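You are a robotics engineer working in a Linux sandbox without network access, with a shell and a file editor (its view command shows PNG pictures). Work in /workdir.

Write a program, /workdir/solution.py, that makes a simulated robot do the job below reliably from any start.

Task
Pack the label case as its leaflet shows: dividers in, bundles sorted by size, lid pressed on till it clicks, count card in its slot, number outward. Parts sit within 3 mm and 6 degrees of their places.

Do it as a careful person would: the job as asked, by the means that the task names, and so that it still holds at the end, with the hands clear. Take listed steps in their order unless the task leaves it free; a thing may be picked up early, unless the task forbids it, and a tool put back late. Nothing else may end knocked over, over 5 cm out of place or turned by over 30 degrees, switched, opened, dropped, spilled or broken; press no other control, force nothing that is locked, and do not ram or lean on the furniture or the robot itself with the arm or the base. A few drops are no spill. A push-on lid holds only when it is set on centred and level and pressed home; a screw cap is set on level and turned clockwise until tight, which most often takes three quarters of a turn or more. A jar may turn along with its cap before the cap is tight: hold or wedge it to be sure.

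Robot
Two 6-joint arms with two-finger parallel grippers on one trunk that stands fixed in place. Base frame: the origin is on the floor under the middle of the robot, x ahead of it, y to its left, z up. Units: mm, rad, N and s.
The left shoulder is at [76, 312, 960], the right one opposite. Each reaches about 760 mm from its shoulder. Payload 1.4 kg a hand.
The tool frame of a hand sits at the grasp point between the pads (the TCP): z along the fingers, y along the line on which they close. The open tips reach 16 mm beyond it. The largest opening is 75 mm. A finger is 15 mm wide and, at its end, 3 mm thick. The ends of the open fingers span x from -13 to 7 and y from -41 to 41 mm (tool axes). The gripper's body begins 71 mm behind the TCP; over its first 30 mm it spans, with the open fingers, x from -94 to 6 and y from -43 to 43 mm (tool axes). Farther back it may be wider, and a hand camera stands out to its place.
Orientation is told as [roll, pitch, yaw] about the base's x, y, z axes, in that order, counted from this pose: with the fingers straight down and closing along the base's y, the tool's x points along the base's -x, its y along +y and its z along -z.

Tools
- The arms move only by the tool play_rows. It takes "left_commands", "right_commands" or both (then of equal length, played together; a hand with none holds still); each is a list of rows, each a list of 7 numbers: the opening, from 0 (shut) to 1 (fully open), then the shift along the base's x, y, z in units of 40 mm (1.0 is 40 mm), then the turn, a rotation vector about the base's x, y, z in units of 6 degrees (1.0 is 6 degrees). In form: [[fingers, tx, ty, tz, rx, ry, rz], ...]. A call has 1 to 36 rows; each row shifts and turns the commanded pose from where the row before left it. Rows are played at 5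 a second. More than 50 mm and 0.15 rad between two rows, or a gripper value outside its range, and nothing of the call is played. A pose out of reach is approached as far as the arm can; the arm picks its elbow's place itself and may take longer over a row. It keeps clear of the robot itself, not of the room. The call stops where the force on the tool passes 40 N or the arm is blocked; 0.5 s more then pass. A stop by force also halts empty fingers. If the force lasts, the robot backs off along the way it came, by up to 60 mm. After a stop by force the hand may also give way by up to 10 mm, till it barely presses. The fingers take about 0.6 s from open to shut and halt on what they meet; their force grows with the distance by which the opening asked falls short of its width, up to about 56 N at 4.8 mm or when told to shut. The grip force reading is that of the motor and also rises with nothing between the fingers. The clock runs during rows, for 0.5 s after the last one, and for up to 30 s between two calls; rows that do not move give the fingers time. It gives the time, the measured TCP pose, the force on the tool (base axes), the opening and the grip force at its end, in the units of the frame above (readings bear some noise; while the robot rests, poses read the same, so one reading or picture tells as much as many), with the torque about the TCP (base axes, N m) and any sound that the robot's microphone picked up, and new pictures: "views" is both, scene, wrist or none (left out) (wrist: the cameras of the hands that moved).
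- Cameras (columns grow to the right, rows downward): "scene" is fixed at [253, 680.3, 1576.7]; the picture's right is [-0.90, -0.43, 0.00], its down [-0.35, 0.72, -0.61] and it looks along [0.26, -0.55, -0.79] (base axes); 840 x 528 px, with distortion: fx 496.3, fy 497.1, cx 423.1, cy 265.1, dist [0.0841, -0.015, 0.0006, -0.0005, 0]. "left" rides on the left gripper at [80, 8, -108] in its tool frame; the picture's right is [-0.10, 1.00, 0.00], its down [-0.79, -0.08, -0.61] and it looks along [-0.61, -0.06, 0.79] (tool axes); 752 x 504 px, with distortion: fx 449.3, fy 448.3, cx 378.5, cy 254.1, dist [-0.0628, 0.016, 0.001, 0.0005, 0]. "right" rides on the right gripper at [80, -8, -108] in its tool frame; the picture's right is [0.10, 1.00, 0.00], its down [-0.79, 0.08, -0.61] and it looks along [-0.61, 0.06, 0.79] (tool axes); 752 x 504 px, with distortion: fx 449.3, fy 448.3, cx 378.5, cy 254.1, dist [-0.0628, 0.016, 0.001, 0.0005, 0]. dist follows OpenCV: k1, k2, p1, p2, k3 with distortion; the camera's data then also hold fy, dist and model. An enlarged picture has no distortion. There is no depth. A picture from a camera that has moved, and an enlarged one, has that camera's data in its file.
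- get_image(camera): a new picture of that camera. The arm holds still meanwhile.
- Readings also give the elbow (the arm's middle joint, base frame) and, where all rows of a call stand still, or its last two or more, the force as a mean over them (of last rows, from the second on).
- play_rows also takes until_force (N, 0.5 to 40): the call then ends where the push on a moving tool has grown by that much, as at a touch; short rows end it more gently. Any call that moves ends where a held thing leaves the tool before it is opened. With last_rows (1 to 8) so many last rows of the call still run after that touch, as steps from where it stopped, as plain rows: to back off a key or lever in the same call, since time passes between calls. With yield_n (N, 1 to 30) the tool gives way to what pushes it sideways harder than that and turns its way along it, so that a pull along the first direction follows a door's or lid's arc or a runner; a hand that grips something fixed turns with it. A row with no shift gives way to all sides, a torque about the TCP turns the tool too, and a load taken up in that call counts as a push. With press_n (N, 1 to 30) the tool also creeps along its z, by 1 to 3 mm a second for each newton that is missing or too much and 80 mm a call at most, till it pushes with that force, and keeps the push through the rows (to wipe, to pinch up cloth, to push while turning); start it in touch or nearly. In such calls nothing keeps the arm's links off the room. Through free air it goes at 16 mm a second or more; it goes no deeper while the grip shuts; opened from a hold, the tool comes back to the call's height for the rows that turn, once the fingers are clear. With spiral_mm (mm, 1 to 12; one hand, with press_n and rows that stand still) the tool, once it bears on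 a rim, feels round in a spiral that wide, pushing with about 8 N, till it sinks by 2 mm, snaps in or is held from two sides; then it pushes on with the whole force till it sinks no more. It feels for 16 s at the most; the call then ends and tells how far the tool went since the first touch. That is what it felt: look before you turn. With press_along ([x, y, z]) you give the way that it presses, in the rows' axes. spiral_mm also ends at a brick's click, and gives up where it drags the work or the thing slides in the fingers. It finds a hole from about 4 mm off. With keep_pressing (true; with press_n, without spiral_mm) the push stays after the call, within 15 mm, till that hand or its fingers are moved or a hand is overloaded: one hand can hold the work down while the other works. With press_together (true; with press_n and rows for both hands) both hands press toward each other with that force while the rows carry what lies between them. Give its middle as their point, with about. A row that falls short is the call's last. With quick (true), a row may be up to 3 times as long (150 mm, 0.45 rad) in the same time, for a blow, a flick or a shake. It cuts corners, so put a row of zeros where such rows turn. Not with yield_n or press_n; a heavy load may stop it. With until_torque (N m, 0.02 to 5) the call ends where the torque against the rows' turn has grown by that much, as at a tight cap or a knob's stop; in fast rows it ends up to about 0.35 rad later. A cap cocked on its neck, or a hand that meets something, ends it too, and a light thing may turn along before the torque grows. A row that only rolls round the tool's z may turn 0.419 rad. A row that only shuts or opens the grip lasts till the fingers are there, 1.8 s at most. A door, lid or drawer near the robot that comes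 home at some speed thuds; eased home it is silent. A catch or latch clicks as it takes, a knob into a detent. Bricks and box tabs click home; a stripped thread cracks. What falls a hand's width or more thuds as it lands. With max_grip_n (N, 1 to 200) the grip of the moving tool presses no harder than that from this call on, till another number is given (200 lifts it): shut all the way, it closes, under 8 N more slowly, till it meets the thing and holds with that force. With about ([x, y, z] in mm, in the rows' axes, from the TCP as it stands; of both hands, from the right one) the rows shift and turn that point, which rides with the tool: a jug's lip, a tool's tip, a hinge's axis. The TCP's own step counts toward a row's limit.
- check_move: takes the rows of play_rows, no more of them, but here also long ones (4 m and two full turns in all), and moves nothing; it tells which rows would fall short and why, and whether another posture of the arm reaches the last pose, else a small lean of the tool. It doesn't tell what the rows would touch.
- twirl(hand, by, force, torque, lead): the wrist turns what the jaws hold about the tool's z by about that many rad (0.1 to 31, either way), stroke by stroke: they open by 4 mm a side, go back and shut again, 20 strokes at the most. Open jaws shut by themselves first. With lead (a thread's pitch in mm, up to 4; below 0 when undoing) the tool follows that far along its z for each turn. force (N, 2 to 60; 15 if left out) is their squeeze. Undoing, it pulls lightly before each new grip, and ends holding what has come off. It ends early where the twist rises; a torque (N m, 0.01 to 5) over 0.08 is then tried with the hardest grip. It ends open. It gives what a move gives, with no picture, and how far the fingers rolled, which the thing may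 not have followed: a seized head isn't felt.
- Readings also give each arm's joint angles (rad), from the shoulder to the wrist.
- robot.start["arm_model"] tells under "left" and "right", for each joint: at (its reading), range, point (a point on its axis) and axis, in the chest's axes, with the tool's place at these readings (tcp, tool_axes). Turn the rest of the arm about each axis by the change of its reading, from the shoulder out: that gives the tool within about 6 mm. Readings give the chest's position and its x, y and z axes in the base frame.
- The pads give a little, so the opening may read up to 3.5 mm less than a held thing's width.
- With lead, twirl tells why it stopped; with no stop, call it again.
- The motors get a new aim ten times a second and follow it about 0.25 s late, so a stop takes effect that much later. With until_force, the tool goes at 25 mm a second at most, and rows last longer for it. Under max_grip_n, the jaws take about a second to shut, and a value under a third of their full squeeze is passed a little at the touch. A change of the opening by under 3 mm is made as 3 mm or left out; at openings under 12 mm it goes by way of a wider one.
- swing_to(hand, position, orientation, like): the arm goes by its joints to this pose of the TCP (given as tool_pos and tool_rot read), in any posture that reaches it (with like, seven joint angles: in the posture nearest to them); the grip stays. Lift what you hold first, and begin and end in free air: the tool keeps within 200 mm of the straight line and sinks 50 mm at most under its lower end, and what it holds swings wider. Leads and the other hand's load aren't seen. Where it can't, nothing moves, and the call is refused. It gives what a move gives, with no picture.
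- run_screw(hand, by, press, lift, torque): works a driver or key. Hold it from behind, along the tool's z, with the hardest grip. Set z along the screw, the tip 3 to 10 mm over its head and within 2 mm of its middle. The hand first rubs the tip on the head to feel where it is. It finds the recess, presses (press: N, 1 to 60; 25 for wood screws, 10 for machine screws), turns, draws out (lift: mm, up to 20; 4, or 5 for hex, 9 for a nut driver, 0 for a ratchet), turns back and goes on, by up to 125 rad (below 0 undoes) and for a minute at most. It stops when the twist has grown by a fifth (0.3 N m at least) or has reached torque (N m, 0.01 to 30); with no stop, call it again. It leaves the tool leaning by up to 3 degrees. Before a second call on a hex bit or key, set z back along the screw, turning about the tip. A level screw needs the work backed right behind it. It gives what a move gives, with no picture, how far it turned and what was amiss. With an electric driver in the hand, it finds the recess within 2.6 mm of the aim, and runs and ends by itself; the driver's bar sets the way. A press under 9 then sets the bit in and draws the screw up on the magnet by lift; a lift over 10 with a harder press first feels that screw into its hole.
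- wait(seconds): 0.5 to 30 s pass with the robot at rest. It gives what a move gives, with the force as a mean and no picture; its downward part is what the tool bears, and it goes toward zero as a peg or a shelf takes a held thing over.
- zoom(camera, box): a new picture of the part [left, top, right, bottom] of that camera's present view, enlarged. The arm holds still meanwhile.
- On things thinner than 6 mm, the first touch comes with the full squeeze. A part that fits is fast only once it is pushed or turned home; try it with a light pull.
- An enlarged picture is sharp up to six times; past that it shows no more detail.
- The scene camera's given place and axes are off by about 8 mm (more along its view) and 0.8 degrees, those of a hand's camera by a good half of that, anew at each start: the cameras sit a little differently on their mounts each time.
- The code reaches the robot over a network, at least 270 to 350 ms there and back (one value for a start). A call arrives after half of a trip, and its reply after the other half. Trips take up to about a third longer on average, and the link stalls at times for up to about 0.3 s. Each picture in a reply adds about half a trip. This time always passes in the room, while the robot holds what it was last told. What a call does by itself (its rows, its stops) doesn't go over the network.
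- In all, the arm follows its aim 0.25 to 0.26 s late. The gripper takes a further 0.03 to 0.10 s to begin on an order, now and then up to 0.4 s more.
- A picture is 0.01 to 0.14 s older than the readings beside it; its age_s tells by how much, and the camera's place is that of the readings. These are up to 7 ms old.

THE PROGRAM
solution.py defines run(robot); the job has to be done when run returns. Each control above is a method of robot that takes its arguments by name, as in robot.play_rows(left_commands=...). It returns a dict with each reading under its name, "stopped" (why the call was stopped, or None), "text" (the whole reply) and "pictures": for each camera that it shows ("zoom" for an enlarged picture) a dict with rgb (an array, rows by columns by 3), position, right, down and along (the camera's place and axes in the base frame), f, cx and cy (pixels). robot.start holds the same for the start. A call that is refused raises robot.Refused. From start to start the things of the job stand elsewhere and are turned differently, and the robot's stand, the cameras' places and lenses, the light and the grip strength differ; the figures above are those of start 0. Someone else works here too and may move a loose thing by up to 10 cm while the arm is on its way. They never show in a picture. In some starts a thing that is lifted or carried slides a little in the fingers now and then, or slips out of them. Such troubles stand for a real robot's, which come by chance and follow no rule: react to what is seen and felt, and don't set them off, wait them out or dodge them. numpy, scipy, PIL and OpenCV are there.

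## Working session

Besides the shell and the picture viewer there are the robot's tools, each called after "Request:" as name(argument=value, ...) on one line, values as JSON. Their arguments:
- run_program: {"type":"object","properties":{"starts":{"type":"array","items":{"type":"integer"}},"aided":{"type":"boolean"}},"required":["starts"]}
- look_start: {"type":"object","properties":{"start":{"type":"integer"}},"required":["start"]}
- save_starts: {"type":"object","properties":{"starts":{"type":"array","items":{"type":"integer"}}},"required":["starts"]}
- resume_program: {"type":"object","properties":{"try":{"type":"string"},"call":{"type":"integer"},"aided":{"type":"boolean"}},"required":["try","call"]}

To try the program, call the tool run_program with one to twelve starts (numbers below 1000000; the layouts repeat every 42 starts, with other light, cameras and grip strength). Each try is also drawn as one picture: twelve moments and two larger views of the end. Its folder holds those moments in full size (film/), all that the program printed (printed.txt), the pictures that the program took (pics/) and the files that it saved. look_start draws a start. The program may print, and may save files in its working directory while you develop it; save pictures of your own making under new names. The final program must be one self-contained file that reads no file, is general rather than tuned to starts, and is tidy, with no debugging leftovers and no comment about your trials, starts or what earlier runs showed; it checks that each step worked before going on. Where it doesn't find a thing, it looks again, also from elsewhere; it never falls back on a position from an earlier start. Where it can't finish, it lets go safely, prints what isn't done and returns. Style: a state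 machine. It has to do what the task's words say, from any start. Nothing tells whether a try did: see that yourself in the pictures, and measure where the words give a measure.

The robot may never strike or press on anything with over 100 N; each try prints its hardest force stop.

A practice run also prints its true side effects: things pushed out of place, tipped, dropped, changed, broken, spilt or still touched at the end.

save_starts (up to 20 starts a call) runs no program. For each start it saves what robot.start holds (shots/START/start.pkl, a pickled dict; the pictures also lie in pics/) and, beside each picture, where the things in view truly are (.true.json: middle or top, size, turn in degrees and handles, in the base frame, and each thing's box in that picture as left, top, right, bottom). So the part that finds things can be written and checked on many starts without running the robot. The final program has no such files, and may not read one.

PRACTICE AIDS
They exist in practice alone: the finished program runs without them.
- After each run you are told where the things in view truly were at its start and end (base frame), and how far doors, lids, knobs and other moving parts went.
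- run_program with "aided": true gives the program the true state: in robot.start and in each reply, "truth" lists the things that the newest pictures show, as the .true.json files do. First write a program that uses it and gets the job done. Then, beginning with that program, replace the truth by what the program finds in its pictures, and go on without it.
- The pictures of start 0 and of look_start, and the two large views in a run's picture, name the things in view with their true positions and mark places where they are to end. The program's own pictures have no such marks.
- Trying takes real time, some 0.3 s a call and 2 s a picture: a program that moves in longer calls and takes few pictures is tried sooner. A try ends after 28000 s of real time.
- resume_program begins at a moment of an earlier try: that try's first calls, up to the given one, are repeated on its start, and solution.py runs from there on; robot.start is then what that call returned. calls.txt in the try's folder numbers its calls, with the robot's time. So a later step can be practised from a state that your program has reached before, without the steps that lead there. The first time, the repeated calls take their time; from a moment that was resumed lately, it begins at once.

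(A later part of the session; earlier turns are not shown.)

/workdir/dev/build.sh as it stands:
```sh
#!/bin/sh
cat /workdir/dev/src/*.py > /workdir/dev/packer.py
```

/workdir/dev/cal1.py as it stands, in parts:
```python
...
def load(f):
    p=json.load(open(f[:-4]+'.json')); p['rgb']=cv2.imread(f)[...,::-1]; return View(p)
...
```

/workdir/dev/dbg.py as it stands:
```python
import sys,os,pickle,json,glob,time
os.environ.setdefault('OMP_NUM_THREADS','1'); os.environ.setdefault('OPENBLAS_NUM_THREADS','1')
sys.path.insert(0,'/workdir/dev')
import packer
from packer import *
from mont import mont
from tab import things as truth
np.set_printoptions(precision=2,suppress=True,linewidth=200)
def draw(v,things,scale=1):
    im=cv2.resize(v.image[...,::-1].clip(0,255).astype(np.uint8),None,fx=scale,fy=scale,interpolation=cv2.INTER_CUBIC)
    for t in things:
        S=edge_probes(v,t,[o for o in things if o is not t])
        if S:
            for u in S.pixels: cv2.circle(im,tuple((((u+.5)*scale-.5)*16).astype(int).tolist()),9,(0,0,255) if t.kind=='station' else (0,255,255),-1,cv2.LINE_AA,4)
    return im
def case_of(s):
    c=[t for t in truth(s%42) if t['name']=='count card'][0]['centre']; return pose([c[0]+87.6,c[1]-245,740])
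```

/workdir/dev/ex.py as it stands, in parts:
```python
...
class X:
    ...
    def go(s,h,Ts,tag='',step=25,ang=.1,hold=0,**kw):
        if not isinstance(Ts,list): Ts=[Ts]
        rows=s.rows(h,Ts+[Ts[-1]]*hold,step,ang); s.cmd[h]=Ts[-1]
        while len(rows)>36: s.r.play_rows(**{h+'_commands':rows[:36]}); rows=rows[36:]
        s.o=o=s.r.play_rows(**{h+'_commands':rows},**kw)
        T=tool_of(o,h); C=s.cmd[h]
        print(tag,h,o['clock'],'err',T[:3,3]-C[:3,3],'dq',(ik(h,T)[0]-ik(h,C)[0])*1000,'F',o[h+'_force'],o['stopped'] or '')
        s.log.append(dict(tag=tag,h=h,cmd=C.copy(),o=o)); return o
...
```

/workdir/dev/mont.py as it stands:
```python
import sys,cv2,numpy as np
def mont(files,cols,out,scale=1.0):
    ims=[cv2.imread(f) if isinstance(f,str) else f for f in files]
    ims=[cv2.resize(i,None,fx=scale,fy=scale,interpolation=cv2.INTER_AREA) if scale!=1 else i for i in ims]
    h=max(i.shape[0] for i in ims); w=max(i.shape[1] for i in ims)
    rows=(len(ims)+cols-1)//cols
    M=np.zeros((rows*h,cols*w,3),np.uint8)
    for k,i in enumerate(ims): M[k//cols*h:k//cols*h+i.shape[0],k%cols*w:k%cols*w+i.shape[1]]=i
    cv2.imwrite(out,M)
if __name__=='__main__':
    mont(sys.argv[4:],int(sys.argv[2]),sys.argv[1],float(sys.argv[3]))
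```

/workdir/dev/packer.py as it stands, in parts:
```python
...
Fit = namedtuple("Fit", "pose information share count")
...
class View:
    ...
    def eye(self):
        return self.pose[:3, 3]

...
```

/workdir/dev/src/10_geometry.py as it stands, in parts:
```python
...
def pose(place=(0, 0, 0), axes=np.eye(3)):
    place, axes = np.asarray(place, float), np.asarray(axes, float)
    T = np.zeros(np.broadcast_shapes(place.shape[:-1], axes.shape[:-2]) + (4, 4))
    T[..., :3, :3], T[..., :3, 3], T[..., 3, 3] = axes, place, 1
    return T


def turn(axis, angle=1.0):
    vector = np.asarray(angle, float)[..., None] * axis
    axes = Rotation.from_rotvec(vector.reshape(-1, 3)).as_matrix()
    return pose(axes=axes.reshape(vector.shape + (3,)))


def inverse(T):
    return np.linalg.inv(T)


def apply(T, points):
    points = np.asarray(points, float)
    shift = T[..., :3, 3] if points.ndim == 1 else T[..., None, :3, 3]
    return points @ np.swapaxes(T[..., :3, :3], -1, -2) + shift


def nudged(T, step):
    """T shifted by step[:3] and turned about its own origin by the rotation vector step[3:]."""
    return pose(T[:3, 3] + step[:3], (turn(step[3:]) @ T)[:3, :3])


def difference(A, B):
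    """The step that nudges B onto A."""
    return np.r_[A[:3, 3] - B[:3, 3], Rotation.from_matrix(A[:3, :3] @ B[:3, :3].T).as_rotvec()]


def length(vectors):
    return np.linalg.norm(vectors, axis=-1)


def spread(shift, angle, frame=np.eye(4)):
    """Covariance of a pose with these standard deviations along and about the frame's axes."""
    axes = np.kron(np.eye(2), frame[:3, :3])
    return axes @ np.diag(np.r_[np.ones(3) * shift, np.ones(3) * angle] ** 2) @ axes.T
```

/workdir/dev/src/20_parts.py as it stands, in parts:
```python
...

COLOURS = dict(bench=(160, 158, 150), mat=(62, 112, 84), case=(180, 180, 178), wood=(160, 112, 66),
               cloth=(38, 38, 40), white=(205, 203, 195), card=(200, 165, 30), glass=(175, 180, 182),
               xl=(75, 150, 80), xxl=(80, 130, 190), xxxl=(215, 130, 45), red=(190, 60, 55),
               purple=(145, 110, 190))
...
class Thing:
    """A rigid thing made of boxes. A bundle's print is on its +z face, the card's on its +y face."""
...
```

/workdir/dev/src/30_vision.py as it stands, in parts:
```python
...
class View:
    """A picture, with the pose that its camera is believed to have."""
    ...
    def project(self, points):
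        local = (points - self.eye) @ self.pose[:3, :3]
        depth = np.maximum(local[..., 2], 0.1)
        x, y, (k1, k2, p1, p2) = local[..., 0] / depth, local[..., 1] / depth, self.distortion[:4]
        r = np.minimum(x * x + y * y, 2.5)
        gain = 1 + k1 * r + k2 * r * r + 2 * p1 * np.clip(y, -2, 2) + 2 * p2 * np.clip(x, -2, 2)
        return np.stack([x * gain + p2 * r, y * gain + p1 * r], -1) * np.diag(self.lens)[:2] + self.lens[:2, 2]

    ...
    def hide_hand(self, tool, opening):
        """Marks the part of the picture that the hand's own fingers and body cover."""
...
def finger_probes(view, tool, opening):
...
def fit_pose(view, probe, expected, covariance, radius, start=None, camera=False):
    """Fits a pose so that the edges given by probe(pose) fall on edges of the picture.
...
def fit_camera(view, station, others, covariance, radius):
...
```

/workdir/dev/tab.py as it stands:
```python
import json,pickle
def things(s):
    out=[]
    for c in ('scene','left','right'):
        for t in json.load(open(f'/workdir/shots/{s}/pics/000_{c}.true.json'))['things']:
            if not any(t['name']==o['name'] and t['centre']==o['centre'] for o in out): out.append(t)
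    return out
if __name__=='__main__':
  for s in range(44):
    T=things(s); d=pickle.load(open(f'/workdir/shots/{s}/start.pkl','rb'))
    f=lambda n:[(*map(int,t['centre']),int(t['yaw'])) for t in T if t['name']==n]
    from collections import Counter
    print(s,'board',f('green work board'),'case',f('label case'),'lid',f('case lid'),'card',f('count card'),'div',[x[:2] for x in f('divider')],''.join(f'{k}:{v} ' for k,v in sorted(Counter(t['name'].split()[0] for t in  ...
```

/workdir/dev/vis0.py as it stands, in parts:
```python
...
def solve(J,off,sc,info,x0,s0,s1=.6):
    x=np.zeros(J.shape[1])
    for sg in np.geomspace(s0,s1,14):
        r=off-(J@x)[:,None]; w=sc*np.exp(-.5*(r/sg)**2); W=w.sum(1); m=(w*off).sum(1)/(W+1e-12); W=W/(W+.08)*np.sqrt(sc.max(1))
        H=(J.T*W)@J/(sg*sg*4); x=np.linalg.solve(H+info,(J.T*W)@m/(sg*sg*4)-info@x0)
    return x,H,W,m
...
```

View /workdir/pics/m1.png

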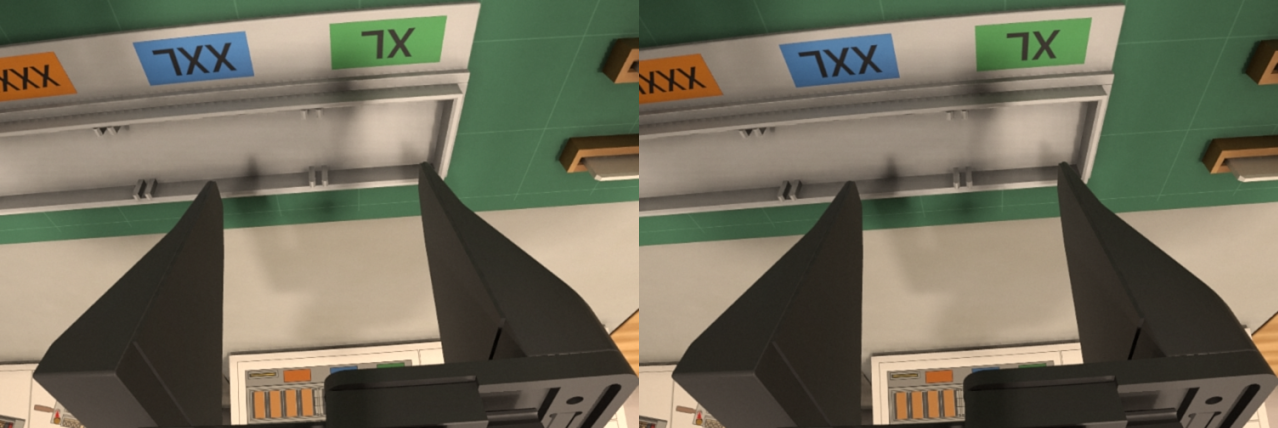

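```bash
cd /workdir; timeout 500 python dev/cal2.py 2>&1 | grep -v '^ \[\|^\[\[' | tail -20; python -c "
import pickle,numpy as np
np.set_printoptions(precision=2,suppress=True,linewidth=200)
for s in (0,5,17):
    d=pickle.load(open(f'shots/{s}/start.pkl','rb'))
    print([k for k in d]) if s==0 else 0
    print(d['chest position'], d['left_tool_pos'],d['right_tool_pos']); 
    if s==0: print(d['arm_model']['left']); print({k:v for k,v in d['pictures']['left'].items() if k!='rgb'})
P=np.array([[*pickle.load(open(f'shots/{s}/start.pkl','rb'))[h+'_tool_pos']] for s in range(42) for h in ('left','right')]).reshape(-1,6); print(P.min(0),P.max(0))
"
```

```text
82 [[438.59 313.17]
1 left off [-0.22 -0.49  0.57 -0.43 -0.54 -1.18] flex [0.   0.67 0.25 4.21 2.98 0.  ] 
 mount [-0.62 -4.43  3.72] [0.1  0.36 0.17] base [ 0.28 -0.35 -0.08] [ 0.29 -0.37 -0.  ]
 rms [0.51 0.61 0.36 0.06 0.05 0.11]
1 right off [-0.64  1.19 -0.11  1.79 -0.63  0.98] flex [ 0.    0.05 -1.22  3.39 11.15 -0.  ] 
 mount [-3.38 -2.84  3.78] [-0.13 -0.11  0.2 ] base [ 4.1   0.09 -0.77] [-0.25 -0.76 -0.01]
 rms [0.71 0.67 0.45 0.07 0.09 0.1 ]
3 left off [-0.55 -3.07 -0.04 -4.96 -0.41  0.55] flex [ 0.    0.8  14.21 -5.52  1.31 -0.  ] 
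 mount [ 2.77  2.49 -5.47] [-0.3  -0.44 -0.1 ] base [-6.55  0.47 -0.52] [ 0.2  -0.12 -0.01]
 rms [0.86 1.36 0.54 0.16 0.1  0.11]
3 right off [ 0.54 -0.08 -0.04 -2.    0.65 -4.38] flex [ 0.   -0.03  4.25 -5.13 -0.3  -0.  ] 
 mount [-9.27  4.53 10.55] [ 0.38 -0.15 -0.38] base [-1.53 -0.3  -0.59] [-0.13  0.07  0.01]
 rms [0.52 1.03 0.65 0.08 0.18 0.23]
['stopped', 'text', 'clock', 'left_tool_pos', 'left_tool_rot', 'left_force', 'left_wrist_torque', 'left_grip_width', 'left_grasp_force', 'left_joint angles', 'left_elbow', 'right_tool_pos', 'right_tool_rot', 'right_force', 'right_wrist_torque', 'right_grip_width', 'right_grasp_force', 'right_joint angles', 'right_elbow', 'chest position', 'chest axes', 'pictures', 'arm_model']
[-0.1, 0.1, 959.9] [317.9, 533.6, 954.1] [304.6, -136.5, 955.4]
{'at': [-0.65467, 0.42289, 0.0, 1.41354, 1.29957, 1.5797, -0.65223], 'range': [[-2.58309, 3.01942], [-1.53589, 2.05949], [0.0, 0.0], [0.03491, 3.05433], [-1.53589, 1.53589], [0.03491, 3.10669], [-2.05949, 2.05949]], 'point': [[60.0, 300.0, -40.9], [75.9, 312.2, 0.0], [75.9, 312.2, 0.0], [161.8, 378.1, 240.7], [361.9, 531.7, 234.3], [393.5, 556.0, 160.5], [362.1, 532.3, 125.0]], 'axis': [[0.0, 0.0, -1.0], [-0.6089, 0.7932, 0.0], [0.0, 0.0, 0.0], [-0.6089, 0.7932, 0.0], [-0.6089, 0.7932, 0.0], [0.7932, 0.6089, 0.0055], [0.0011, -0.0105, 0.9999]], 'slides': [False, False, False, False, False, False, False], 'tcp': [318.0, 533.6, -6.0], 'tool_axes': [[-1.0, -0.0025, 0.0011], [-0.0025, 0.9999, 0.0105], [-0.0011, 0.0105, -0.9999]]}
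{'position': array([ 238.1,  540.2, 1061.8]), 'right': array([0.09, 1.  , 0.01]), 'down': array([ 0.79, -0.08,  0.61]), 'along': array([ 0.61, -0.05, -0.79]), 'f': 449.3, 'cx': 378.5, 'cy': 254.1, 'fy': 448.3, 'dist': array([-0.06,  0.02,  0.  ,  0.  ,  0.  ]), 'model': 'radial', 'age_s': 0.015}
[-0.0, 0.1, 960.1] [304.2, 251.5, 955.3] [288.9, -418.0, 953.6]
[0.1, -0.1, 960.0] [319.4, 232.7, 1006.1] [323.6, -87.2, 955.4]
[ 240.    33.   953.   254.7 -436.7  953.6] [ 375.1  581.8 1014.6  344.2  -16.1 1024.9]
```

```bash
cd /workdir; python - <<'EOF'
import re
p='dev/src/10_geometry.py'; s=open(p).read()
s=s.replace('''    return pose(T[:3, 3] + step[:3], (turn(step[3:]) @ T)[:3, :3])
''','''    return pose(T[..., :3, 3] + step[..., :3], (turn(step[..., 3:]) @ T)[..., :3, :3])
''')
s=s.replace('''    return np.r_[A[:3, 3] - B[:3, 3], Rotation.from_matrix(A[:3, :3] @ B[:3, :3].T).as_rotvec()]
''','''    shift, rotation = A[..., :3, 3] - B[..., :3, 3], A[..., :3, :3] @ np.swapaxes(B[..., :3, :3], -1, -2)
    return np.concatenate([shift, Rotation.from_matrix(rotation.reshape(-1, 3, 3)).as_rotvec().reshape(shift.shape)], -1)
''')
open(p,'w').write(s)
p='dev/src/20_parts.py'; s=open(p).read()
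s=s.replace('mat=(62, 112, 84), case=(180, 180, 178), wood=(160, 112, 66)','mat=(70, 110, 89), case=(197, 197, 197), wood=(165, 122, 80)')
s=s.replace('bench=(160, 158, 150)','bench=(178, 174, 166)').replace('white=(205, 203, 195)','white=(225, 222, 215)').replace('glass=(175, 180, 182)','glass=(192, 197, 200)')
s=s.replace('xl=(75, 150, 80), xxl=(80, 130, 190), xxxl=(215, 130, 45)','xl=(93, 160, 101), xxl=(86, 135, 197), xxxl=(208, 139, 59)')
open(p,'w').write(s)
EOF
cat > dev/src/40_arm.py <<'EOF'
# --------------------------------------------------------------------------------------- arms

JOINTS = ((Z, (0, 0, 0)), (Y, (20, 0, 0)), (Y, (0, 0, 264)), (Y, (-60, 0, 245)), (X, (0, 0, 74)), (Z, (0, 0, 0)))
WRIST_TO_TCP = np.array([44, 0, 166.3])
STRAIGHT_ELBOW = np.arctan2(60, 245)
JOINT_LOW = np.array([-1.9, -1.5, STRAIGHT_ELBOW + 0.25, -1.53, -1.53, -2.05])
JOINT_HIGH = np.array([1.9, 2.05, 3.05, 1.53, 1.53, 2.05])
FINGERS_DOWN = pose(axes=np.diag([-1, 1, -1]))
WIDE_OPEN = 75.0
PLAY = spread(0.8, 0.003)
# Likely size of an arm's errors: of its stand, joint offsets, joint sag per mm of lever, of its tool.
ERROR_SPREAD = np.r_[30, 30, 3, 0.005, 0.005, 0.06, [0.04] * 6, [1e-4] * 6, 2, 2, 2, [0.006] * 3]


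def link_frames(joints):
    frames = [np.eye(4)]
    for k, (axis, offset) in enumerate(JOINTS):
        frames.append(frames[-1] @ pose(offset) @ turn(axis, joints[..., k]))
    return np.stack(frames[1:], -3)


def tool_at(joints):
    return link_frames(joints)[..., -1, :, :] @ pose(WRIST_TO_TCP)


def joints_at(tool):
    """Joint angles for a tool pose in the arm's own frame; out of reach, the elbow comes out straight."""
    upper, fore, last = (length(np.array(offset)) for _, offset in JOINTS[2:5])
    x, y, z = np.moveaxis(apply(tool, -WRIST_TO_TCP), -1, 0)
    swing = np.arctan2(y, x)
    axes = turn(Z, -swing) @ tool
    pitch = np.arctan2(axes[..., 0, 2], axes[..., 2, 2]) % (2 * np.pi)
    out, up = np.hypot(x, y) - JOINTS[1][1][0] - last * np.sin(pitch), z - last * np.cos(pitch)
    bend = np.arccos(np.clip((out ** 2 + up ** 2 - upper ** 2 - fore ** 2) / (2 * upper * fore), -1, 1))
    shoulder = np.arctan2(out, up) - np.arctan2(fore * np.sin(bend), upper + fore * np.cos(bend))
    elbow = bend + STRAIGHT_ELBOW
    return np.stack([swing, shoulder, elbow, pitch - shoulder - elbow, -np.arcsin(np.clip(axes[..., 1, 2], -1, 1)),
                     np.arctan2(axes[..., 1, 0], axes[..., 1, 1])], -1)


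def joint_errors(errors, joints):
    frames = link_frames(joints)
    axes = np.einsum("...kij,kj->...ki", frames[..., :3, :3], np.array([axis for axis, _ in JOINTS]))
    hand = apply(frames[..., -1, :, :], 66 * Z)
    levers = np.cross(axes, hand[..., None, :] - frames[..., :3, 3])[..., 2]
    return errors[..., 6:12] - errors[..., 12:18] * levers


def true_tool(errors, joints):
    stand, tool = nudged(np.eye(4), errors[..., :6]), nudged(np.eye(4), errors[..., 18:])
    return stand @ tool_at(joints + joint_errors(errors, joints)) @ tool


class Arm:
    """One arm: turns true poses in the case frame into rows, and learns its errors from its camera."""

    def __init__(self, robot, side):
        self.robot, self.side, self.outward = robot, side, 1 if side == "left" else -1
        points = robot.start["arm_model"][side]["point"]
        self.foot = pose(np.add(robot.start["chest position"], [*points[0][:2], points[1][2]]))
        self.stand = self.foot
        self.errors, self.error_covariance, self.slack = np.zeros(24), np.diag(ERROR_SPREAD ** 2), np.eye(4)
        self.sightings, self.opening = [], WIDE_OPEN
        self.note(robot.start)
        self.mount = inverse(self.reading) @ View(robot.start["pictures"][side]).pose
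        self.mount_fits = [Fit(inverse(self.mount), np.linalg.inv(spread(7, 0.004)), 1.0, 0)]

    def note(self, reply):
        self.reply, self.width = reply, reply[self.side + "_grip_width"]
        axes = Rotation.from_euler("xyz", reply[self.side + "_tool_rot"]).as_matrix()
        self.reading = pose(reply[self.side + "_tool_pos"], axes) @ FINGERS_DOWN
        self.joints = joints_at(inverse(self.foot) @ self.reading)

    @property
    def tool(self):
        return self.tool_for(self.joints)

    def tool_for(self, joints):
        return self.stand @ true_tool(self.errors, joints) @ self.slack

    def joints_for(self, tool):
        stand, end = self.stand @ nudged(np.eye(4), self.errors[:6]), nudged(np.eye(4), self.errors[18:]) @ self.slack
        true = joints_at(inverse(stand) @ tool @ inverse(end))
        joints = true - joint_errors(self.errors, true - self.errors[6:12])
        joints[..., 2] = np.where(true[..., 2] > STRAIGHT_ELBOW, joints[..., 2], STRAIGHT_ELBOW)
        return joints

    def leeway(self, tool):
        """How far the joint nearest to its limit is from it, in rad."""
        joints = self.joints_for(tool)
        return np.minimum(joints - JOINT_LOW, JOINT_HIGH - joints).min(-1)

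    def camera_slopes(self, joints):
        trials = self.errors + np.r_[np.zeros((1, 24)), 1e-3 * np.diag(ERROR_SPREAD)]
        cameras = self.stand @ true_tool(trials, joints[..., None, :]) @ self.mount
        changes = difference(cameras[..., 1:, :, :], cameras[..., :1, :, :])
        return cameras[..., 0, :, :], np.swapaxes(changes, -1, -2) / (1e-3 * ERROR_SPREAD)

    def camera_covariance(self):
        slopes = self.camera_slopes(self.joints)[1]
        return slopes @ self.error_covariance @ slopes.T + PLAY

    def learn_mount(self, view):
        """Finds where the camera sits on the hand from the outline of the open fingers."""
        camera, nominal, view.pose = view.pose, self.mount_fits[0].pose, np.eye(4)
        fit = fit_pose(view, lambda tool: finger_probes(view, tool, WIDE_OPEN), nominal, spread(7, 0.004), 70)
        view.pose = camera
        if fit.share > 0.55:
            self.mount_fits.append(fit)
            pulls = sum(f.information @ difference(f.pose, nominal) for f in self.mount_fits)
            self.mount = inverse(nudged(nominal, np.linalg.solve(sum(f.information for f in self.mount_fits), pulls)))

    def learn(self, fit):
        """Refits the arm's errors to all camera poses measured so far."""
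        weight = fit.information @ np.linalg.inv(np.eye(6) + PLAY @ fit.information)
        self.sightings.append((self.joints, fit.pose, weight))
        joints, cameras, weights = map(np.array, zip(*self.sightings))
        crowding = (length(joints - joints[:, None]) < 0.08).sum(1)
        for attempt in range(3):
            expected, slopes = self.camera_slopes(joints)
            misses = difference(cameras, expected)
            trust = 1 / crowding / (1 + attempt * np.einsum("ni,nij,nj->n", misses, weights, misses) / 50)
            weighted = trust[:, None, None] * np.swapaxes(slopes, 1, 2) @ weights
            self.error_covariance = np.linalg.inv((weighted @ slopes).sum(0) + np.diag(ERROR_SPREAD ** -2))
            pull = np.einsum("nij,nj->i", weighted, misses) - self.errors / ERROR_SPREAD ** 2
            self.errors = self.errors + self.error_covariance @ pull
        tool = self.stand @ true_tool(self.errors, self.joints)
        camera = nudged(tool @ self.mount, PLAY @ weight @ difference(fit.pose, tool @ self.mount))
        self.slack = inverse(tool) @ camera @ inverse(self.mount)

    def play(self, steps, **options):
        """Plays steps of the commanded pose; False if the robot stopped short."""
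        rows = np.c_[np.full(len(steps), self.opening / WIDE_OPEN), steps / np.repeat([40, np.radians(6)], 3)].tolist()
        for first in range(0, len(rows), 36):
            self.note(self.robot.play_rows(**{self.side + "_commands": rows[first:first + 36]}, **options))
            if self.reply["stopped"]:
                return False
        return True

    def move(self, *tools, pace=30.0, **options):
        """Takes the tool through true poses, at so many mm a row."""
        path = np.r_[[self.reading], self.foot @ tool_at(self.joints_for(np.array(tools)))]
        legs = difference(path[1:], path[:-1])
        counts = 1 + np.maximum(length(legs[:, :3]) / pace, length(legs[:, 3:]) / 0.14).astype(int)
        return self.play(np.repeat(legs / counts[:, None], counts, 0), **options)

    def set_fingers(self, opening, **options):
        self.opening = min(opening, WIDE_OPEN)
        self.play(np.zeros((2, 6)), **options)


EOF
sh dev/build.sh
cat > dev/t2.py <<'EOF'
from dbg import *
st=Thing('station',pose())
class R: pass
for s in (1,3):
    log=pickle.load(open(f'runs/008_start{s}/log.pkl','rb')); r=R(); r.start=pickle.load(open(f'shots/{s}/start.pkl','rb'))
    for h in ('left','right'):
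        a=Arm(r,h); a.learn_mount(View(r.start['pictures'][h])); a.stand=inverse(nudged(case_of(s),np.array([10,-10,0,0,0,.02])))@a.foot
        for e in log:
            if e['h']!=h or h not in e['o'].get('pictures',{}) or e['tag'][0]!='p': continue
            t=time.time(); a.note(e['o']); v=View(e['o']['pictures'][h]); m0=a.mount; a.learn_mount(v); v.pose=p0=a.tool@a.mount; v.hide_hand(a.tool,75)
            C=a.camera_covariance(); rad=min(70,max(12,3*450*(np.sqrt(np.trace(C[:3,:3]))/200+np.sqrt(np.trace(C[3:,3:])))))
            f=fit_camera(v,st,[],4*C,rad); t1=time.time()
            if f.share>.5: a.learn(f)
            d=difference(f.pose,p0)
            print(s,h,e['tag'],f'rad {rad:.0f} sh {f.share:.2f} n {f.count}',d[:3],np.degrees(d[3:]),'slack',a.slack[:3,3],'mount',a.mount[:3,3],f'{t1-t:.2f} {time.time()-t1:.2f}')
        print(a.errors/ERROR_SPREAD)
EOF
python dev/t2.py
```

```text
1 left p0 rad 70 sh 0.74 n 317 [  7.   -16.84  -1.97] [ 0.85 -0.64  1.74] slack [-0.01  0.   -0.  ] mount [  78.93    2.3  -103.59] 0.14 0.00
1 left p1 rad 44 sh 0.81 n 308 [ 0.48  0.23 -0.02] [ 0.19  0.13 -0.31] slack [ 0.01 -0.27 -0.04] mount [  78.88    2.21 -103.63] 0.13 0.00
1 left p2 rad 29 sh 0.82 n 430 [ 0.68 -0.44  1.01] [-0.12  0.02  0.13] slack [-0.26  0.   -0.33] mount [  78.87    2.21 -103.66] 0.16 0.01
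1 left p3 rad 26 sh 0.95 n 382 [-0.23 -0.7   0.25] [-0.07  0.05 -0.09] slack [-0.   -0.3  -0.22] mount [  78.85    2.18 -103.67] 0.15 0.00
1 left p4 rad 24 sh 1.00 n 346 [ 0.19 -0.12 -0.25] [ 0.13  0.09 -0.24] slack [ 0.02 -0.71  0.05] mount [  78.84    2.16 -103.67] 0.17 0.00
1 left p5 rad 20 sh 1.00 n 352 [ 0.21  1.01 -0.29] [ 0.09 -0.12  0.39] slack [-0.17  0.83  0.17] mount [  78.82    2.15 -103.69] 0.10 0.00
1 left p6 rad 36 sh 0.76 n 438 [-0.66  0.41  0.98] [ 0.01 -0.09 -0.11] slack [-0.07  0.08 -0.53] mount [  78.82    2.14 -103.69] 0.13 0.00
1 left p7 rad 29 sh 0.93 n 329 [ 1.62  1.   -1.14] [-0.1  -0.04  0.17] slack [0.37 0.82 0.36] mount [  78.82    2.13 -103.7 ] 0.11 0.00
1 left p8 rad 23 sh 0.63 n 345 [ 0.64 -2.54  1.69] [0.06 0.39 0.04] slack [-0.34 -0.61 -0.33] mount [  78.83    2.14 -103.7 ] 0.06 0.00
1 left p9 rad 25 sh 0.78 n 232 [ 0.62 -0.66 -0.25] [-0.27  0.11 -0.12] slack [-0.73 -0.26 -0.26] mount [  78.83    2.13 -103.69] 0.06 0.00
1 left p10 rad 21 sh 0.80 n 261 [-0.28  0.3  -0.21] [-0.07  0.17 -0.01] slack [-0.16  0.1   0.2 ] mount [  78.83    2.13 -103.69] 0.07 0.00
1 left p11 rad 24 sh 0.75 n 380 [-0.05 -0.47  0.57] [-0.21 -0.    0.06] slack [0.28 0.13 0.01] mount [  78.83    2.13 -103.7 ] 0.06 0.00
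1 left p12 rad 19 sh 0.76 n 435 [-0.91  0.4   0.09] [-0.11 -0.11  0.15] slack [ 0.31 -0.17 -0.23] mount [  78.83    2.13 -103.7 ] 0.07 0.00
[ 0.18 -0.69 -0.21  0.65 -1.15  0.21  0.14 -0.2   0.09 -0.07 -0.3  -0.23  0.    0.17  0.1   0.41  0.23  0.    0.2   0.06 -0.01 -0.1   0.18 -0.04]
1 right p0 rad 70 sh 0.75 n 300 [ 15.08 -15.34   0.3 ] [-1.38  1.31 -0.85] slack [-0.   -0.01 -0.02] mount [  75.71  -11.29 -103.19] 0.12 0.00
1 right p1 rad 43 sh 0.76 n 307 [-0.37 -1.31 -0.95] [0.13 0.23 0.08] slack [ 0.13 -0.22  0.12] mount [  75.7   -11.31 -103.15] 0.11 0.00
1 right p2 rad 28 sh 0.76 n 284 [2.62 2.09 1.  ] [ 0.33  0.09 -0.05] slack [-0.37  0.27 -0.22] mount [  75.7   -11.34 -103.13] 0.13 0.00
1 right p3 rad 26 sh 1.00 n 261 [0.05 0.08 0.44] [0.13 0.05 0.27] slack [-0.14  0.29 -0.23] mount [  75.7   -11.35 -103.12] 0.12 0.00
1 right p4 rad 25 sh 0.96 n 321 [-0.41  0.33 -0.5 ] [0.02 0.1  0.28] slack [0.19 0.84 0.  ] mount [  75.7   -11.35 -103.13] 0.12 0.00
1 right p5 rad 20 sh 1.00 n 247 [ 0.74 -0.82  0.02] [-0.05 -0.02 -0.29] slack [-0.37 -0.42  0.28] mount [  75.69  -11.35 -103.13] 0.11 0.00
1 right p6 rad 36 sh 0.83 n 374 [-1.04 -1.4   0.59] [-0.01 -0.16  0.16] slack [ 0.14  0.06 -0.27] mount [  75.7   -11.35 -103.13] 0.14 0.00
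1 right p7 rad 31 sh 0.87 n 277 [ 2.55 -0.47 -0.  ] [ 0.14  0.02 -0.19] slack [ 0.26 -0.65 -0.07] mount [  75.7   -11.37 -103.13] 0.12 0.00
1 right p8 rad 22 sh 0.69 n 201 [ 0.72  0.89 -0.58] [-0.11 -0.03 -0.15] slack [-0.35 -0.61  0.28] mount [  75.7   -11.37 -103.14] 0.05 0.00
1 right p9 rad 25 sh 0.74 n 211 [-0.71 -0.98  0.06] [0.06 0.22 0.22] slack [ 0.08  0.4  -0.14] mount [  75.7   -11.37 -103.13] 0.07 0.00
1 right p10 rad 21 sh 0.76 n 163 [ 0.56 -1.57  0.19] [-0.1   0.26 -0.08] slack [-0.56 -0.53 -0.  ] mount [  75.7   -11.38 -103.14] 0.06 0.00
1 right p11 rad 24 sh 0.77 n 147 [-0.8   0.9   0.67] [ 0.21  0.07 -0.02] slack [ 0.33 -0.64 -0.25] mount [  75.7   -11.39 -103.14] 0.05 0.00
1 right p12 rad 19 sh 0.86 n 160 [-0.62 -0.31  0.49] [0.02 0.03 0.08] slack [ 0.33  0.1  -0.59] mount [  75.7   -11.39 -103.14] 0.06 0.00
[ 0.87 -0.66 -0.15 -1.23 -1.46  0.15  0.1  -0.09  0.22  0.73 -0.25  0.7   0.    0.17 -0.09  0.63  0.56  0.    0.33  0.07 -0.07 -0.07 -0.22  0.1 ]
3 left p0 rad 70 sh 0.81 n 374 [ -0.29 -17.2   -6.15] [-0.93 -3.78  0.36] slack [-0.01 -0.01  0.03] mount [  81.87   10.14 -113.64] 0.11 0.00
3 left p1 rad 41 sh 0.83 n 315 [ 0.65  1.2  -0.8 ] [ 0.26  0.03 -0.25] slack [0.02 0.01 0.03] mount [  81.89   10.08 -113.61] 0.11 0.00
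3 left p2 rad 28 sh 0.77 n 436 [-0.64  0.14  0.61] [-0.02  0.07  0.19] slack [ 0.1   0.11 -0.23] mount [  81.9    10.08 -113.59] 0.14 0.00
3 left p3 rad 26 sh 0.93 n 393 [-1.1  -1.2   0.28] [ 0.01  0.   -0.18] slack [ 0.41 -0.74 -0.48] mount [  81.91   10.08 -113.58] 0.15 0.00
3 left p4 rad 24 sh 1.00 n 335 [ 1.5   0.78 -0.12] [ 0.28  0.18 -0.03] slack [-0.07 -0.19  0.27] mount [  81.92   10.06 -113.57] 0.13 0.00
3 left p5 rad 20 sh 0.97 n 331 [0.23 1.39 0.38] [-0.04 -0.05  0.23] slack [-0.41  1.2   0.05] mount [  81.9    10.05 -113.56] 0.12 0.00
3 left p6 rad 37 sh 0.83 n 409 [-1.73 -0.4  -0.03] [-0.08 -0.1  -0.06] slack [-0.09 -0.05 -0.18] mount [  81.9    10.05 -113.57] 0.13 0.00
3 left p8 rad 25 sh 0.65 n 384 [-0.09 -2.26  0.75] [-0.02  0.18  0.04] slack [-0.48 -1.15 -0.31] mount [  81.9    10.05 -113.58] 0.06 0.00
3 left p9 rad 27 sh 0.80 n 265 [ 2.03  0.24 -0.81] [-0.16  0.02  0.01] slack [-0.12  0.28  0.05] mount [  81.9    10.05 -113.58] 0.08 0.00
3 left p10 rad 22 sh 0.58 n 266 [0.75 1.62 1.55] [-0.36  0.27 -0.18] slack [-0.2   0.08 -0.39] mount [  81.91   10.05 -113.58] 0.07 0.00
3 left p11 rad 25 sh 0.75 n 375 [ 0.37 -3.67  0.54] [0.02 0.08 0.09] slack [ 0.96  0.15 -0.17] mount [  81.91   10.04 -113.59] 0.10 0.00
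3 left p12 rad 20 sh 0.67 n 465 [-0.64  0.22 -0.11] [-0.1  -0.04  0.15] slack [ 0.54  0.07 -0.19] mount [  81.91   10.04 -113.59] 0.09 0.01
[-0.4  -0.77 -0.44  0.29 -0.78  0.25  0.17 -0.12 -0.51 -1.3  -0.16  0.43  0.    0.2   0.27  0.01  0.1   0.   -0.18  0.04 -0.23 -0.16 -0.25  0.06]
3 right p6 rad 70 sh 0.81 n 457 [ 21.5  -14.04   0.3 ] [-0.73 -1.98  6.44] slack [ 0.02 -0.01  0.01] mount [ 70.46  -4.21 -91.7 ] 0.21 0.00
3 right p8 rad 44 sh 0.83 n 247 [0.18 2.77 0.49] [ 0.22  0.43 -0.12] slack [-0.04  0.17 -0.05] mount [ 70.46  -4.22 -91.72] 0.07 0.00
3 right p9 rad 44 sh 0.80 n 227 [-1.86 -0.6   0.53] [ 0.08 -0.06 -0.07] slack [-0.02  0.14 -0.26] mount [ 70.47  -4.22 -91.71] 0.09 0.00
3 right p10 rad 38 sh 0.77 n 201 [ 0.12  1.06 -1.5 ] [-0.39 -0.17 -0.19] slack [-0.02 -0.15  0.26] mount [ 70.47  -4.23 -91.71] 0.09 0.00
3 right p11 rad 30 sh 0.99 n 126 [0.42 0.44 0.17] [ 0.19 -0.04 -0.06] slack [ 0.27 -0.07  0.28] mount [ 70.47  -4.22 -91.72] 0.05 0.00
3 right p12 rad 22 sh 0.81 n 264 [ 0.67 -1.84  1.06] [ 0.07 -0.12 -0.04] slack [ 0.99 -0.71 -0.67] mount [ 70.47  -4.22 -91.72] 0.07 0.00
[ 0.41 -0.6   0.34 -0.59 -0.43  0.22  0.14 -0.08  0.17 -0.43  0.23 -2.27  0.    0.16 -0.36 -0.01  0.01  0.    0.09  0.37 -0.3  -0.12 -0.33 -0.39]
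```

```bash
cd /workdir; cat > dev/ex2.py <<'EOF'
from dbg import *
import contextlib
st=Thing('station',pose())
def setup(robot):
    c=[t for t in robot.start['truth'] if t['name']=='count card'][0]['centre']; case=pose([c[0]+87.6,c[1]-245,740])
    A={}
    for h in ('left','right'):
        a=A[h]=Arm(robot,h); a.learn_mount(View(robot.start['pictures'][h])); a.stand=inverse(case)@a.foot
    return A,case
def look(a,others=()):
    o=a.robot.get_image(camera=a.side)
    if a.side+'_tool_pos' in o: a.note(o)
    else: print('no readings in get_image',list(o))
    v=View(o['pictures'][a.side]); v.pose=p0=a.tool@a.mount; v.hide_hand(a.tool,a.width)
    C=a.camera_covariance(); rad=min(70,max(12,3*450*(np.sqrt(np.trace(C[:3,:3]))/200+np.sqrt(np.trace(C[3:,3:])))))
    f=fit_camera(v,st,list(others),4*C,rad)
    if f.share>.5: a.learn(f)
    v.pose=a.tool@a.mount
    print(' look',f'{f.share:.2f}',f.count,difference(f.pose,p0)[:3]); return v
def T(x,y,z,lean=0,yaw=0): return pose([x,y,z])@turn(Z,np.radians(yaw))@turn(Y,-np.radians(lean))@FINGERS_DOWN
def say(a,tag): print(tag,a.reply['clock'],a.tool[:3,3],'F',a.reply[a.side+'_force'],a.reply['stopped'] or '')
EOF
cat > solution.py <<'EOF'
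import sys; sys.path.insert(0,'/workdir/dev')
from ex2 import *
def run(robot):
  with open('out.txt','w') as f, contextlib.redirect_stdout(f):
    A,case=setup(robot); a=A['left']; r=A['right']; B=inverse(case)
    r.move(B@T(280,-430,950),pace=45)
    for y in (300,150):
      for z in (755,800,850,900):
        for x in (230,200,170,140):
            d=difference(T(x,y,z),a.reading); o=robot.check_move(left_commands=[[1,*(d[:3]/40).tolist(),*(d[3:]/np.radians(6)).tolist()]])
            print(x,y,z,'%.2f'%a.leeway(B@T(x,y,z)),o['text'][:110].replace('\n',' '))
    print(o)
    a.move(T(-60,150,150,25)); look(a); a.move(T(0,100,80,45)); look(a)
    a.set_fingers(0); a.move(T(8,100,50,45)); look(a); say(a,'over lid')
    a.move(T(8,100,22,45),pace=2,until_force=12); say(a,'cam45'); print(a.reply['text']); look(a); say(a,'cam45'); robot.get_image(camera='scene')
    for lean in (60,75):
        a.move(T(8,100,120,45),T(100,175,120,lean),T(100,175,80,lean)); look(a)
        a.move(T(100,175,15,lean),pace=2,until_force=12); say(a,'cam%d'%lean); look(a); say(a,'cam')
        v=View(robot.start['pictures']['scene']); u=v.project(apply(case@a.tool,[0,0,-70])); robot.zoom(camera='scene',box=[int(max(0,u[0]-90)),int(max(0,u[1]-70)),int(u[0]+90),int(min(527,u[1]+70))])
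    a.move(T(100,175,120,60),T(-40,185,100,25),T(-40,185,35,25)); look(a)
    for k in range(10):
        a.play(np.array([[0,0,-3.,0,0,0]])); say(a,'down')
    look(a); say(a,'pressed'); print(apply(a.tool,[5.9,0,15.5]))
    a.move(T(-40,185,70,25)); a.move(T(0,165,70,35),T(0,165,26,35)); look(a)
    for k in range(12):
        a.play(np.array([[0,-3.,0,0,0,0]])); say(a,'side')
    look(a); say(a,'pushed')
    a.move(T(0,175,30,35),T(0,175,100,35))
EOF
```

```text
(no output)
```

Request:
run_program(starts=[0], aided=true)

```text
start 0: the program ran to its end; ended at 81 s after 83 calls; force stops 0; side effects: none; picture: runs/010_start0/film.png
truly, at the start (base frame, mm): divider middle [650.0, 245.0, 753.0], turned 0.0 degrees; divider middle [595.0, 245.0, 753.0], turned 0.0 degrees; xxl label bundle middle [423.0, 282.0, 752.0], turned -73.0 degrees; xxxl label bundle middle [402.0, 175.0, 752.0], turned -83.0 degrees; xl label bundle middle [388.0, 116.0, 752.0], turned -27.0 degrees; xxxl label bundle middle [414.0, 19.0, 752.0], turned 24.0 degrees; xxxl label bundle middle [419.0, -89.0, 752.0], turned 157.0 degrees; xxl label bundle middle [408.0, -175.0, 752.0], turned -99.0 degrees; xl label bundle middle [374.0, -314.0, 752.0], turned 36.0 degrees; xxxl label bundle middle [531.0, -212.0, 752.0], turned -127.0 degrees; xxl label bundle middle [592.0, -223.0, 752.0], turned 14.0 degrees; count card middle [540.0, 245.0, 760.0], turned -90.0 degrees; case lid middle [500.0, 0.0, 764.0], turned -90.0 degrees; l label bundle middle [408.0, -35.0, 752.0], turned -94.0 degrees; spare label bundle middle [435.0, -378.0, 742.0], turned -84.0 degrees; green work board middle [535.0, 0.0, 740.0], turned -90.0 degrees
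truly, at the end (base frame, mm): divider middle [650.0, 245.0, 753.0], turned 0.0 degrees; divider middle [595.0, 245.0, 753.0], turned 0.0 degrees; xxl label bundle middle [423.0, 282.0, 752.0], turned -73.0 degrees; xxxl label bundle middle [402.0, 175.0, 752.0], turned -83.0 degrees; xl label bundle middle [388.0, 116.0, 752.0], turned -27.0 degrees; xxxl label bundle middle [414.0, 19.0, 752.0], turned 24.0 degrees; xxxl label bundle middle [419.0, -89.0, 752.0], turned 157.0 degrees; xxl label bundle middle [408.0, -175.0, 752.0], turned -99.0 degrees; xl label bundle middle [374.0, -314.0, 752.0], turned 36.0 degrees; xxl label bundle middle [592.0, -223.0, 752.0], turned 14.0 degrees; count card middle [540.0, 245.0, 760.0], turned -90.0 degrees; case lid middle [500.0, 0.0, 764.0], turned -90.0 degrees; label case middle [613.0, -8.0, 748.0], turned -90.0 degrees; green work board middle [535.0, 0.0, 740.0], turned -90.0 degrees; spare label bundle middle [435.0, -378.0, 742.0], turned -84.0 degrees; small square tray middle [470.0, -490.0, 741.0], turned -90.0 degrees
```

```bash
cd /workdir; cut -c1-260 runs/010_start0/out.txt; ls runs/010_start0/pics | grep -v json | tr '\n' ' '
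```

```text
230 300 755 0.45 every row is in reach
200 300 755 0.33 left hand would fall short: row 1 (row 1: the arm would meet the robot's body; short by 17.0 mm and 0.0 rad; n
170 300 755 0.21 left hand would fall short: row 1 (row 1: the arm would meet the robot's body; short by 52.0 mm and 0.0 rad; n
140 300 755 0.10 left hand would fall short: row 1 (row 1: the arm would meet the robot's body; short by 75.0 mm and 0.0 rad; n
230 300 800 0.51 every row is in reach
200 300 800 0.39 left hand would fall short: row 1 (row 1: the arm would meet the robot's body; short by 42.0 mm and 0.0 rad; n
170 300 800 0.28 left hand would fall short: row 1 (row 1: the arm would meet the robot's body; short by 65.0 mm and 0.0 rad; n
140 300 800 0.18 left hand would fall short: row 1 (row 1: the arm would meet the robot's body; short by 83.0 mm and 0.0 rad; n
230 300 850 0.61 every row is in reach
200 300 850 0.50 left hand would fall short: row 1 (row 1: the arm would meet the robot's body; short by 39.0 mm and 0.0 rad; n
170 300 850 0.41 left hand would fall short: row 1 (row 1: the arm would meet the robot's body; short by 60.0 mm and 0.0 rad; n
140 300 850 0.32 left hand would fall short: row 1 (row 1: the arm would meet the robot's body; short by 72.0 mm and 0.0 rad; n
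230 300 900 0.52 every row is in reach
200 300 900 0.49 left hand would fall short: row 1 (row 1: the arm would meet the robot's body; short by 21.0 mm and 0.0 rad; n
170 300 900 0.44 left hand would fall short: row 1 (row 1: the arm would meet the robot's body; short by 44.0 mm and 0.0 rad; n
140 300 900 0.36 left hand would fall short: row 1 (row 1: the arm would meet the robot's body; short by 59.0 mm and 0.0 rad; n
230 150 755 0.65 every row is in reach
200 150 755 0.55 every row is in reach
170 150 755 0.46 left hand would fall short: row 1 (row 1: the arm would meet the robot's body; short by 179.0 mm and 0.0 rad; 
140 150 755 0.37 left hand would fall short: row 1 (row 1: the arm would meet the robot's body; short by 216.0 mm and 0.0 rad; 
230 150 800 0.70 every row is in reach
200 150 800 0.60 every row is in reach
170 150 800 0.51 left hand would fall short: row 1 (row 1: the arm would meet the robot's body; short by 165.0 mm and 0.0 rad; 
140 150 800 0.43 left hand would fall short: row 1 (row 1: the arm would meet the robot's body; short by 204.0 mm and 0.0 rad; 
230 150 850 0.75 every row is in reach
200 150 850 0.69 every row is in reach
170 150 850 0.61 every row is in reach
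140 150 850 0.54 left hand would fall short: row 1 (row 1: the arm would meet the robot's body; short by 186.0 mm and 0.0 rad; 
230 150 900 0.54 every row is in reach
200 150 900 0.53 every row is in reach
170 150 900 0.52 every row is in reach
140 150 900 0.50 every row is in reach
{'stopped': None, 'text': 'every row is in reach', 'every row is in reach': '', 'truth': [{'name': 'divider', 'centre': [650.0, 245.0, 753.0], 'size': [3.0, 46.0, 26.0], 'yaw': 0.0, 'tilt': 0, 'foot_top_z': [740.0, 766.0]}, {'name': 'divider', 'centre': [595.0
no readings in get_image ['stopped', 'text', 'taken', 'truth', 'pictures']
 look 0.86 428 [ 1.18 -6.19 -0.3 ]
no readings in get_image ['stopped', 'text', 'taken', 'truth', 'pictures']
 look 0.89 187 [ 0.09  0.18 -0.92]
no readings in get_image ['stopped', 'text', 'taken', 'truth', 'pictures']
 look 0.85 220 [-0.98 -1.03 -0.07]
over lid 23.4 [ 7.33 97.78 49.36] F [0.7, -0.9, 0.5] 
cam45 27.6 [ 7.91 99.22 22.06] F [-1.7, 1.2, 0.9] 
clock: 27.6
left_tool_pos: [635.9, 97.0, 771.3]
left_tool_rot: [-0.031, -0.824, -0.023]
left_force: [-1.7, 1.2, 0.9]
left_wrist_torque: [-0.04, 0.02, -0.02]
left_grip_width: 0.0
left_grasp_force: 42.7
left_joint angles: [0.384, 1.049, 0.0, 1.272, 0.023, 1.801, 0.25]
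left_elbow: [290.9, 206.8, 1092.1]
right_tool_pos: [279.0, -433.7, 951.4]
right_tool_rot: [-0.002, 0.0, 0.002]
right_force: [-0.6, 0.8, -0.1]
right_wrist_torque: [-0.02, 0.0, -0.03]
right_grip_width: 75.0
right_grasp_force: 0.1
right_joint angles: [-0.469, 0.094, 0.0, 1.841, 1.206, 1.573, -0.469]
right_elbow: [100.0, -320.1, 1223.1]
left joints allow a turn about the tool's z of: [2.269, -1.745]
chest position: [-0.1, 0.1, 959.9]
chest axes: [[1.0, 0.0, 0.0], [0.0, 1.0, 0.0], [0.0, 0.0, 1.0]]
no readings in get_image ['stopped', 'text', 'taken', 'truth', 'pictures']
 look 0.53 390 [ 0.52 -0.17  0.86]
cam45 27.6 [ 8.44 98.71 23.01] F [-1.7, 1.2, 0.9] 
no readings in get_image ['stopped', 'text', 'taken', 'truth', 'pictures']
 look 0.00 0 [0. 0. 0.]
cam60 39.0 [ 99.76 172.74  26.17] F [-0.4, -0.4, 1.8] stopped in row 30 (left hand): the force on the tool changed by as much as was asked; the commanded pose now lies on the row's line, as far along as the tool got
no readings in get_image ['stopped', 'text', 'taken', 'truth', 'pictures']
 look 0.60 170 [1.71 3.31 0.56]
cam 39.0 [101.28 173.91  26.94] F [-0.4, -0.4, 1.8] stopped in row 30 (left hand): the force on the tool changed by as much as was asked; the commanded pose now lies on the row's line, as far along as the tool got
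no readings in get_image ['stopped', 'text', 'taken', 'truth', 'pictures']
 look 0.54 13 [-0.45  0.47 -1.47]
cam75 46.4 [ 99.94 176.25  65.19] F [-0.8, -0.5, 3.2] stopped in row 10 (left hand): the force on the tool changed by as much as was asked; the commanded pose now lies on the row's line, as far along as the tool got
no readings in get_image ['stopped', 'text', 'taken', 'truth', 'pictures']
 look 0.73 88 [ 0.45 -0.31  1.92]
cam 46.4 [ 99.97 175.02  68.08] F [-0.8, -0.5, 3.2] stopped in row 10 (left hand): the force on the tool changed by as much as was asked; the commanded pose now lies on the row's line, as far along as the tool got
no readings in get_image ['stopped', 'text', 'taken', 'truth', 'pictures']
 look 0.71 504 [-0.11 -0.54 -0.18]
down 52.0 [-41.08 185.52  31.69] F [-2.1, 0.7, 0.0] 
down 53.0 [-40.47 185.15  28.6 ] F [-3.9, 0.7, 0.2] 
down 54.1 [-40.36 185.26  26.57] F [0.3, -0.7, 1.6] 
down 55.1 [-39.74 185.39  22.11] F [-2.1, 1.0, 0.7] 
down 56.1 [-39.63 185.5   20.23] F [0.4, 0.4, 1.2] 
down 57.2 [-39.72 185.61  17.61] F [0.0, 0.1, 1.2] 
down 58.2 [-39.71 185.63  16.35] F [-0.9, -0.1, 4.7] 
down 59.2 [-40.   185.14  15.64] F [-5.1, 1.2, 8.5] 
down 60.2 [-40.2  184.85  14.85] F [-7.1, 1.3, 12.6] 
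down 61.3 [-40.29 184.76  13.85] F [-6.8, 1.0, 17.0] 
no readings in get_image ['stopped', 'text', 'taken', 'truth', 'pictures']
 look 0.56 509 [0.57 0.55 2.78]
pressed 61.3 [-39.6  186.03  16.73] F [-6.8, 1.0, 17.0] 
[-38.45 186.15   0.19]
no readings in get_image ['stopped', 'text', 'taken', 'truth', 'pictures']
 look 0.75 368 [ 0.18  0.97 -2.4 ]
side 66.4 [  0.68 162.46  25.67] F [-2.0, 0.8, 0.2] 
side 67.5 [  1.31 159.22  25.71] F [-3.6, 0.6, 0.7] 
side 68.5 [  2.13 156.95  26.27] F [-3.1, 0.9, -0.1] 
side 69.5 [  1.66 154.4   25.96] F [-2.5, -0.2, 1.2] 
side 70.6 [  0.79 151.18  25.06] F [-2.8, -0.1, 0.2] 
side 71.6 [  1.52 147.53  25.72] F [-4.4, 1.2, 0.5] 
side 72.7 [  1.13 146.18  25.45] F [-3.8, 1.5, 1.0] 
side 73.8 [  0.94 145.42  25.91] F [-2.9, 1.8, 0.8] 
side 74.8 [  1.05 144.67  25.78] F [-1.7, 2.0, 2.1] 
side 75.9 [  1.17 142.83  25.82] F [-3.4, 2.8, 2.4] 
side 76.9 [  1.62 139.79  25.94] F [4.5, 0.5, 1.8] 
side 78.0 [  2.25 136.04  26.48] F [-4.1, 3.1, 1.8] 
no readings in get_image ['stopped', 'text', 'taken', 'truth', 'pictures']
 look 0.50 321 [-0.79  1.49  0.19]
pushed 78.0 [  1.48 137.52  26.92] F [-4.1, 3.1, 1.8] 
000_left.png 000_right.png 000_scene.png 038_left.png 040_left.png 044_left.png 046_left.png 047_scene.png 049_left.png 052_left.png 053_zoom.png 055_left.png 058_left.png 059_zoom.png 061_left.png 074_left.png 078_left.png 093_left.png 
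```

```bash
cd /workdir; rm -f pics/m1.png; P=runs/010_start0/pics; python dev/mont.py pics/m1.png 2 0.8 $P/053_zoom.png $P/046_left.png $P/044_left.png $P/093_left.png; cat $P/046_left.json | head -c 600
```

```text
{"position": [503.0, 111.5, 785.8], "right": [0.1118, 0.9924, 0.0508], "down": [0.0827, -0.0603, 0.9947], "along": [0.9902, -0.107, -0.0888], "f": 449.3, "cx": 378.5, "cy": 254.1, "fy": 448.3, "dist": [-0.0628, 0.016, 0.001, 0.0005, 0], "model": "radial", "age_s": 0.027}
```

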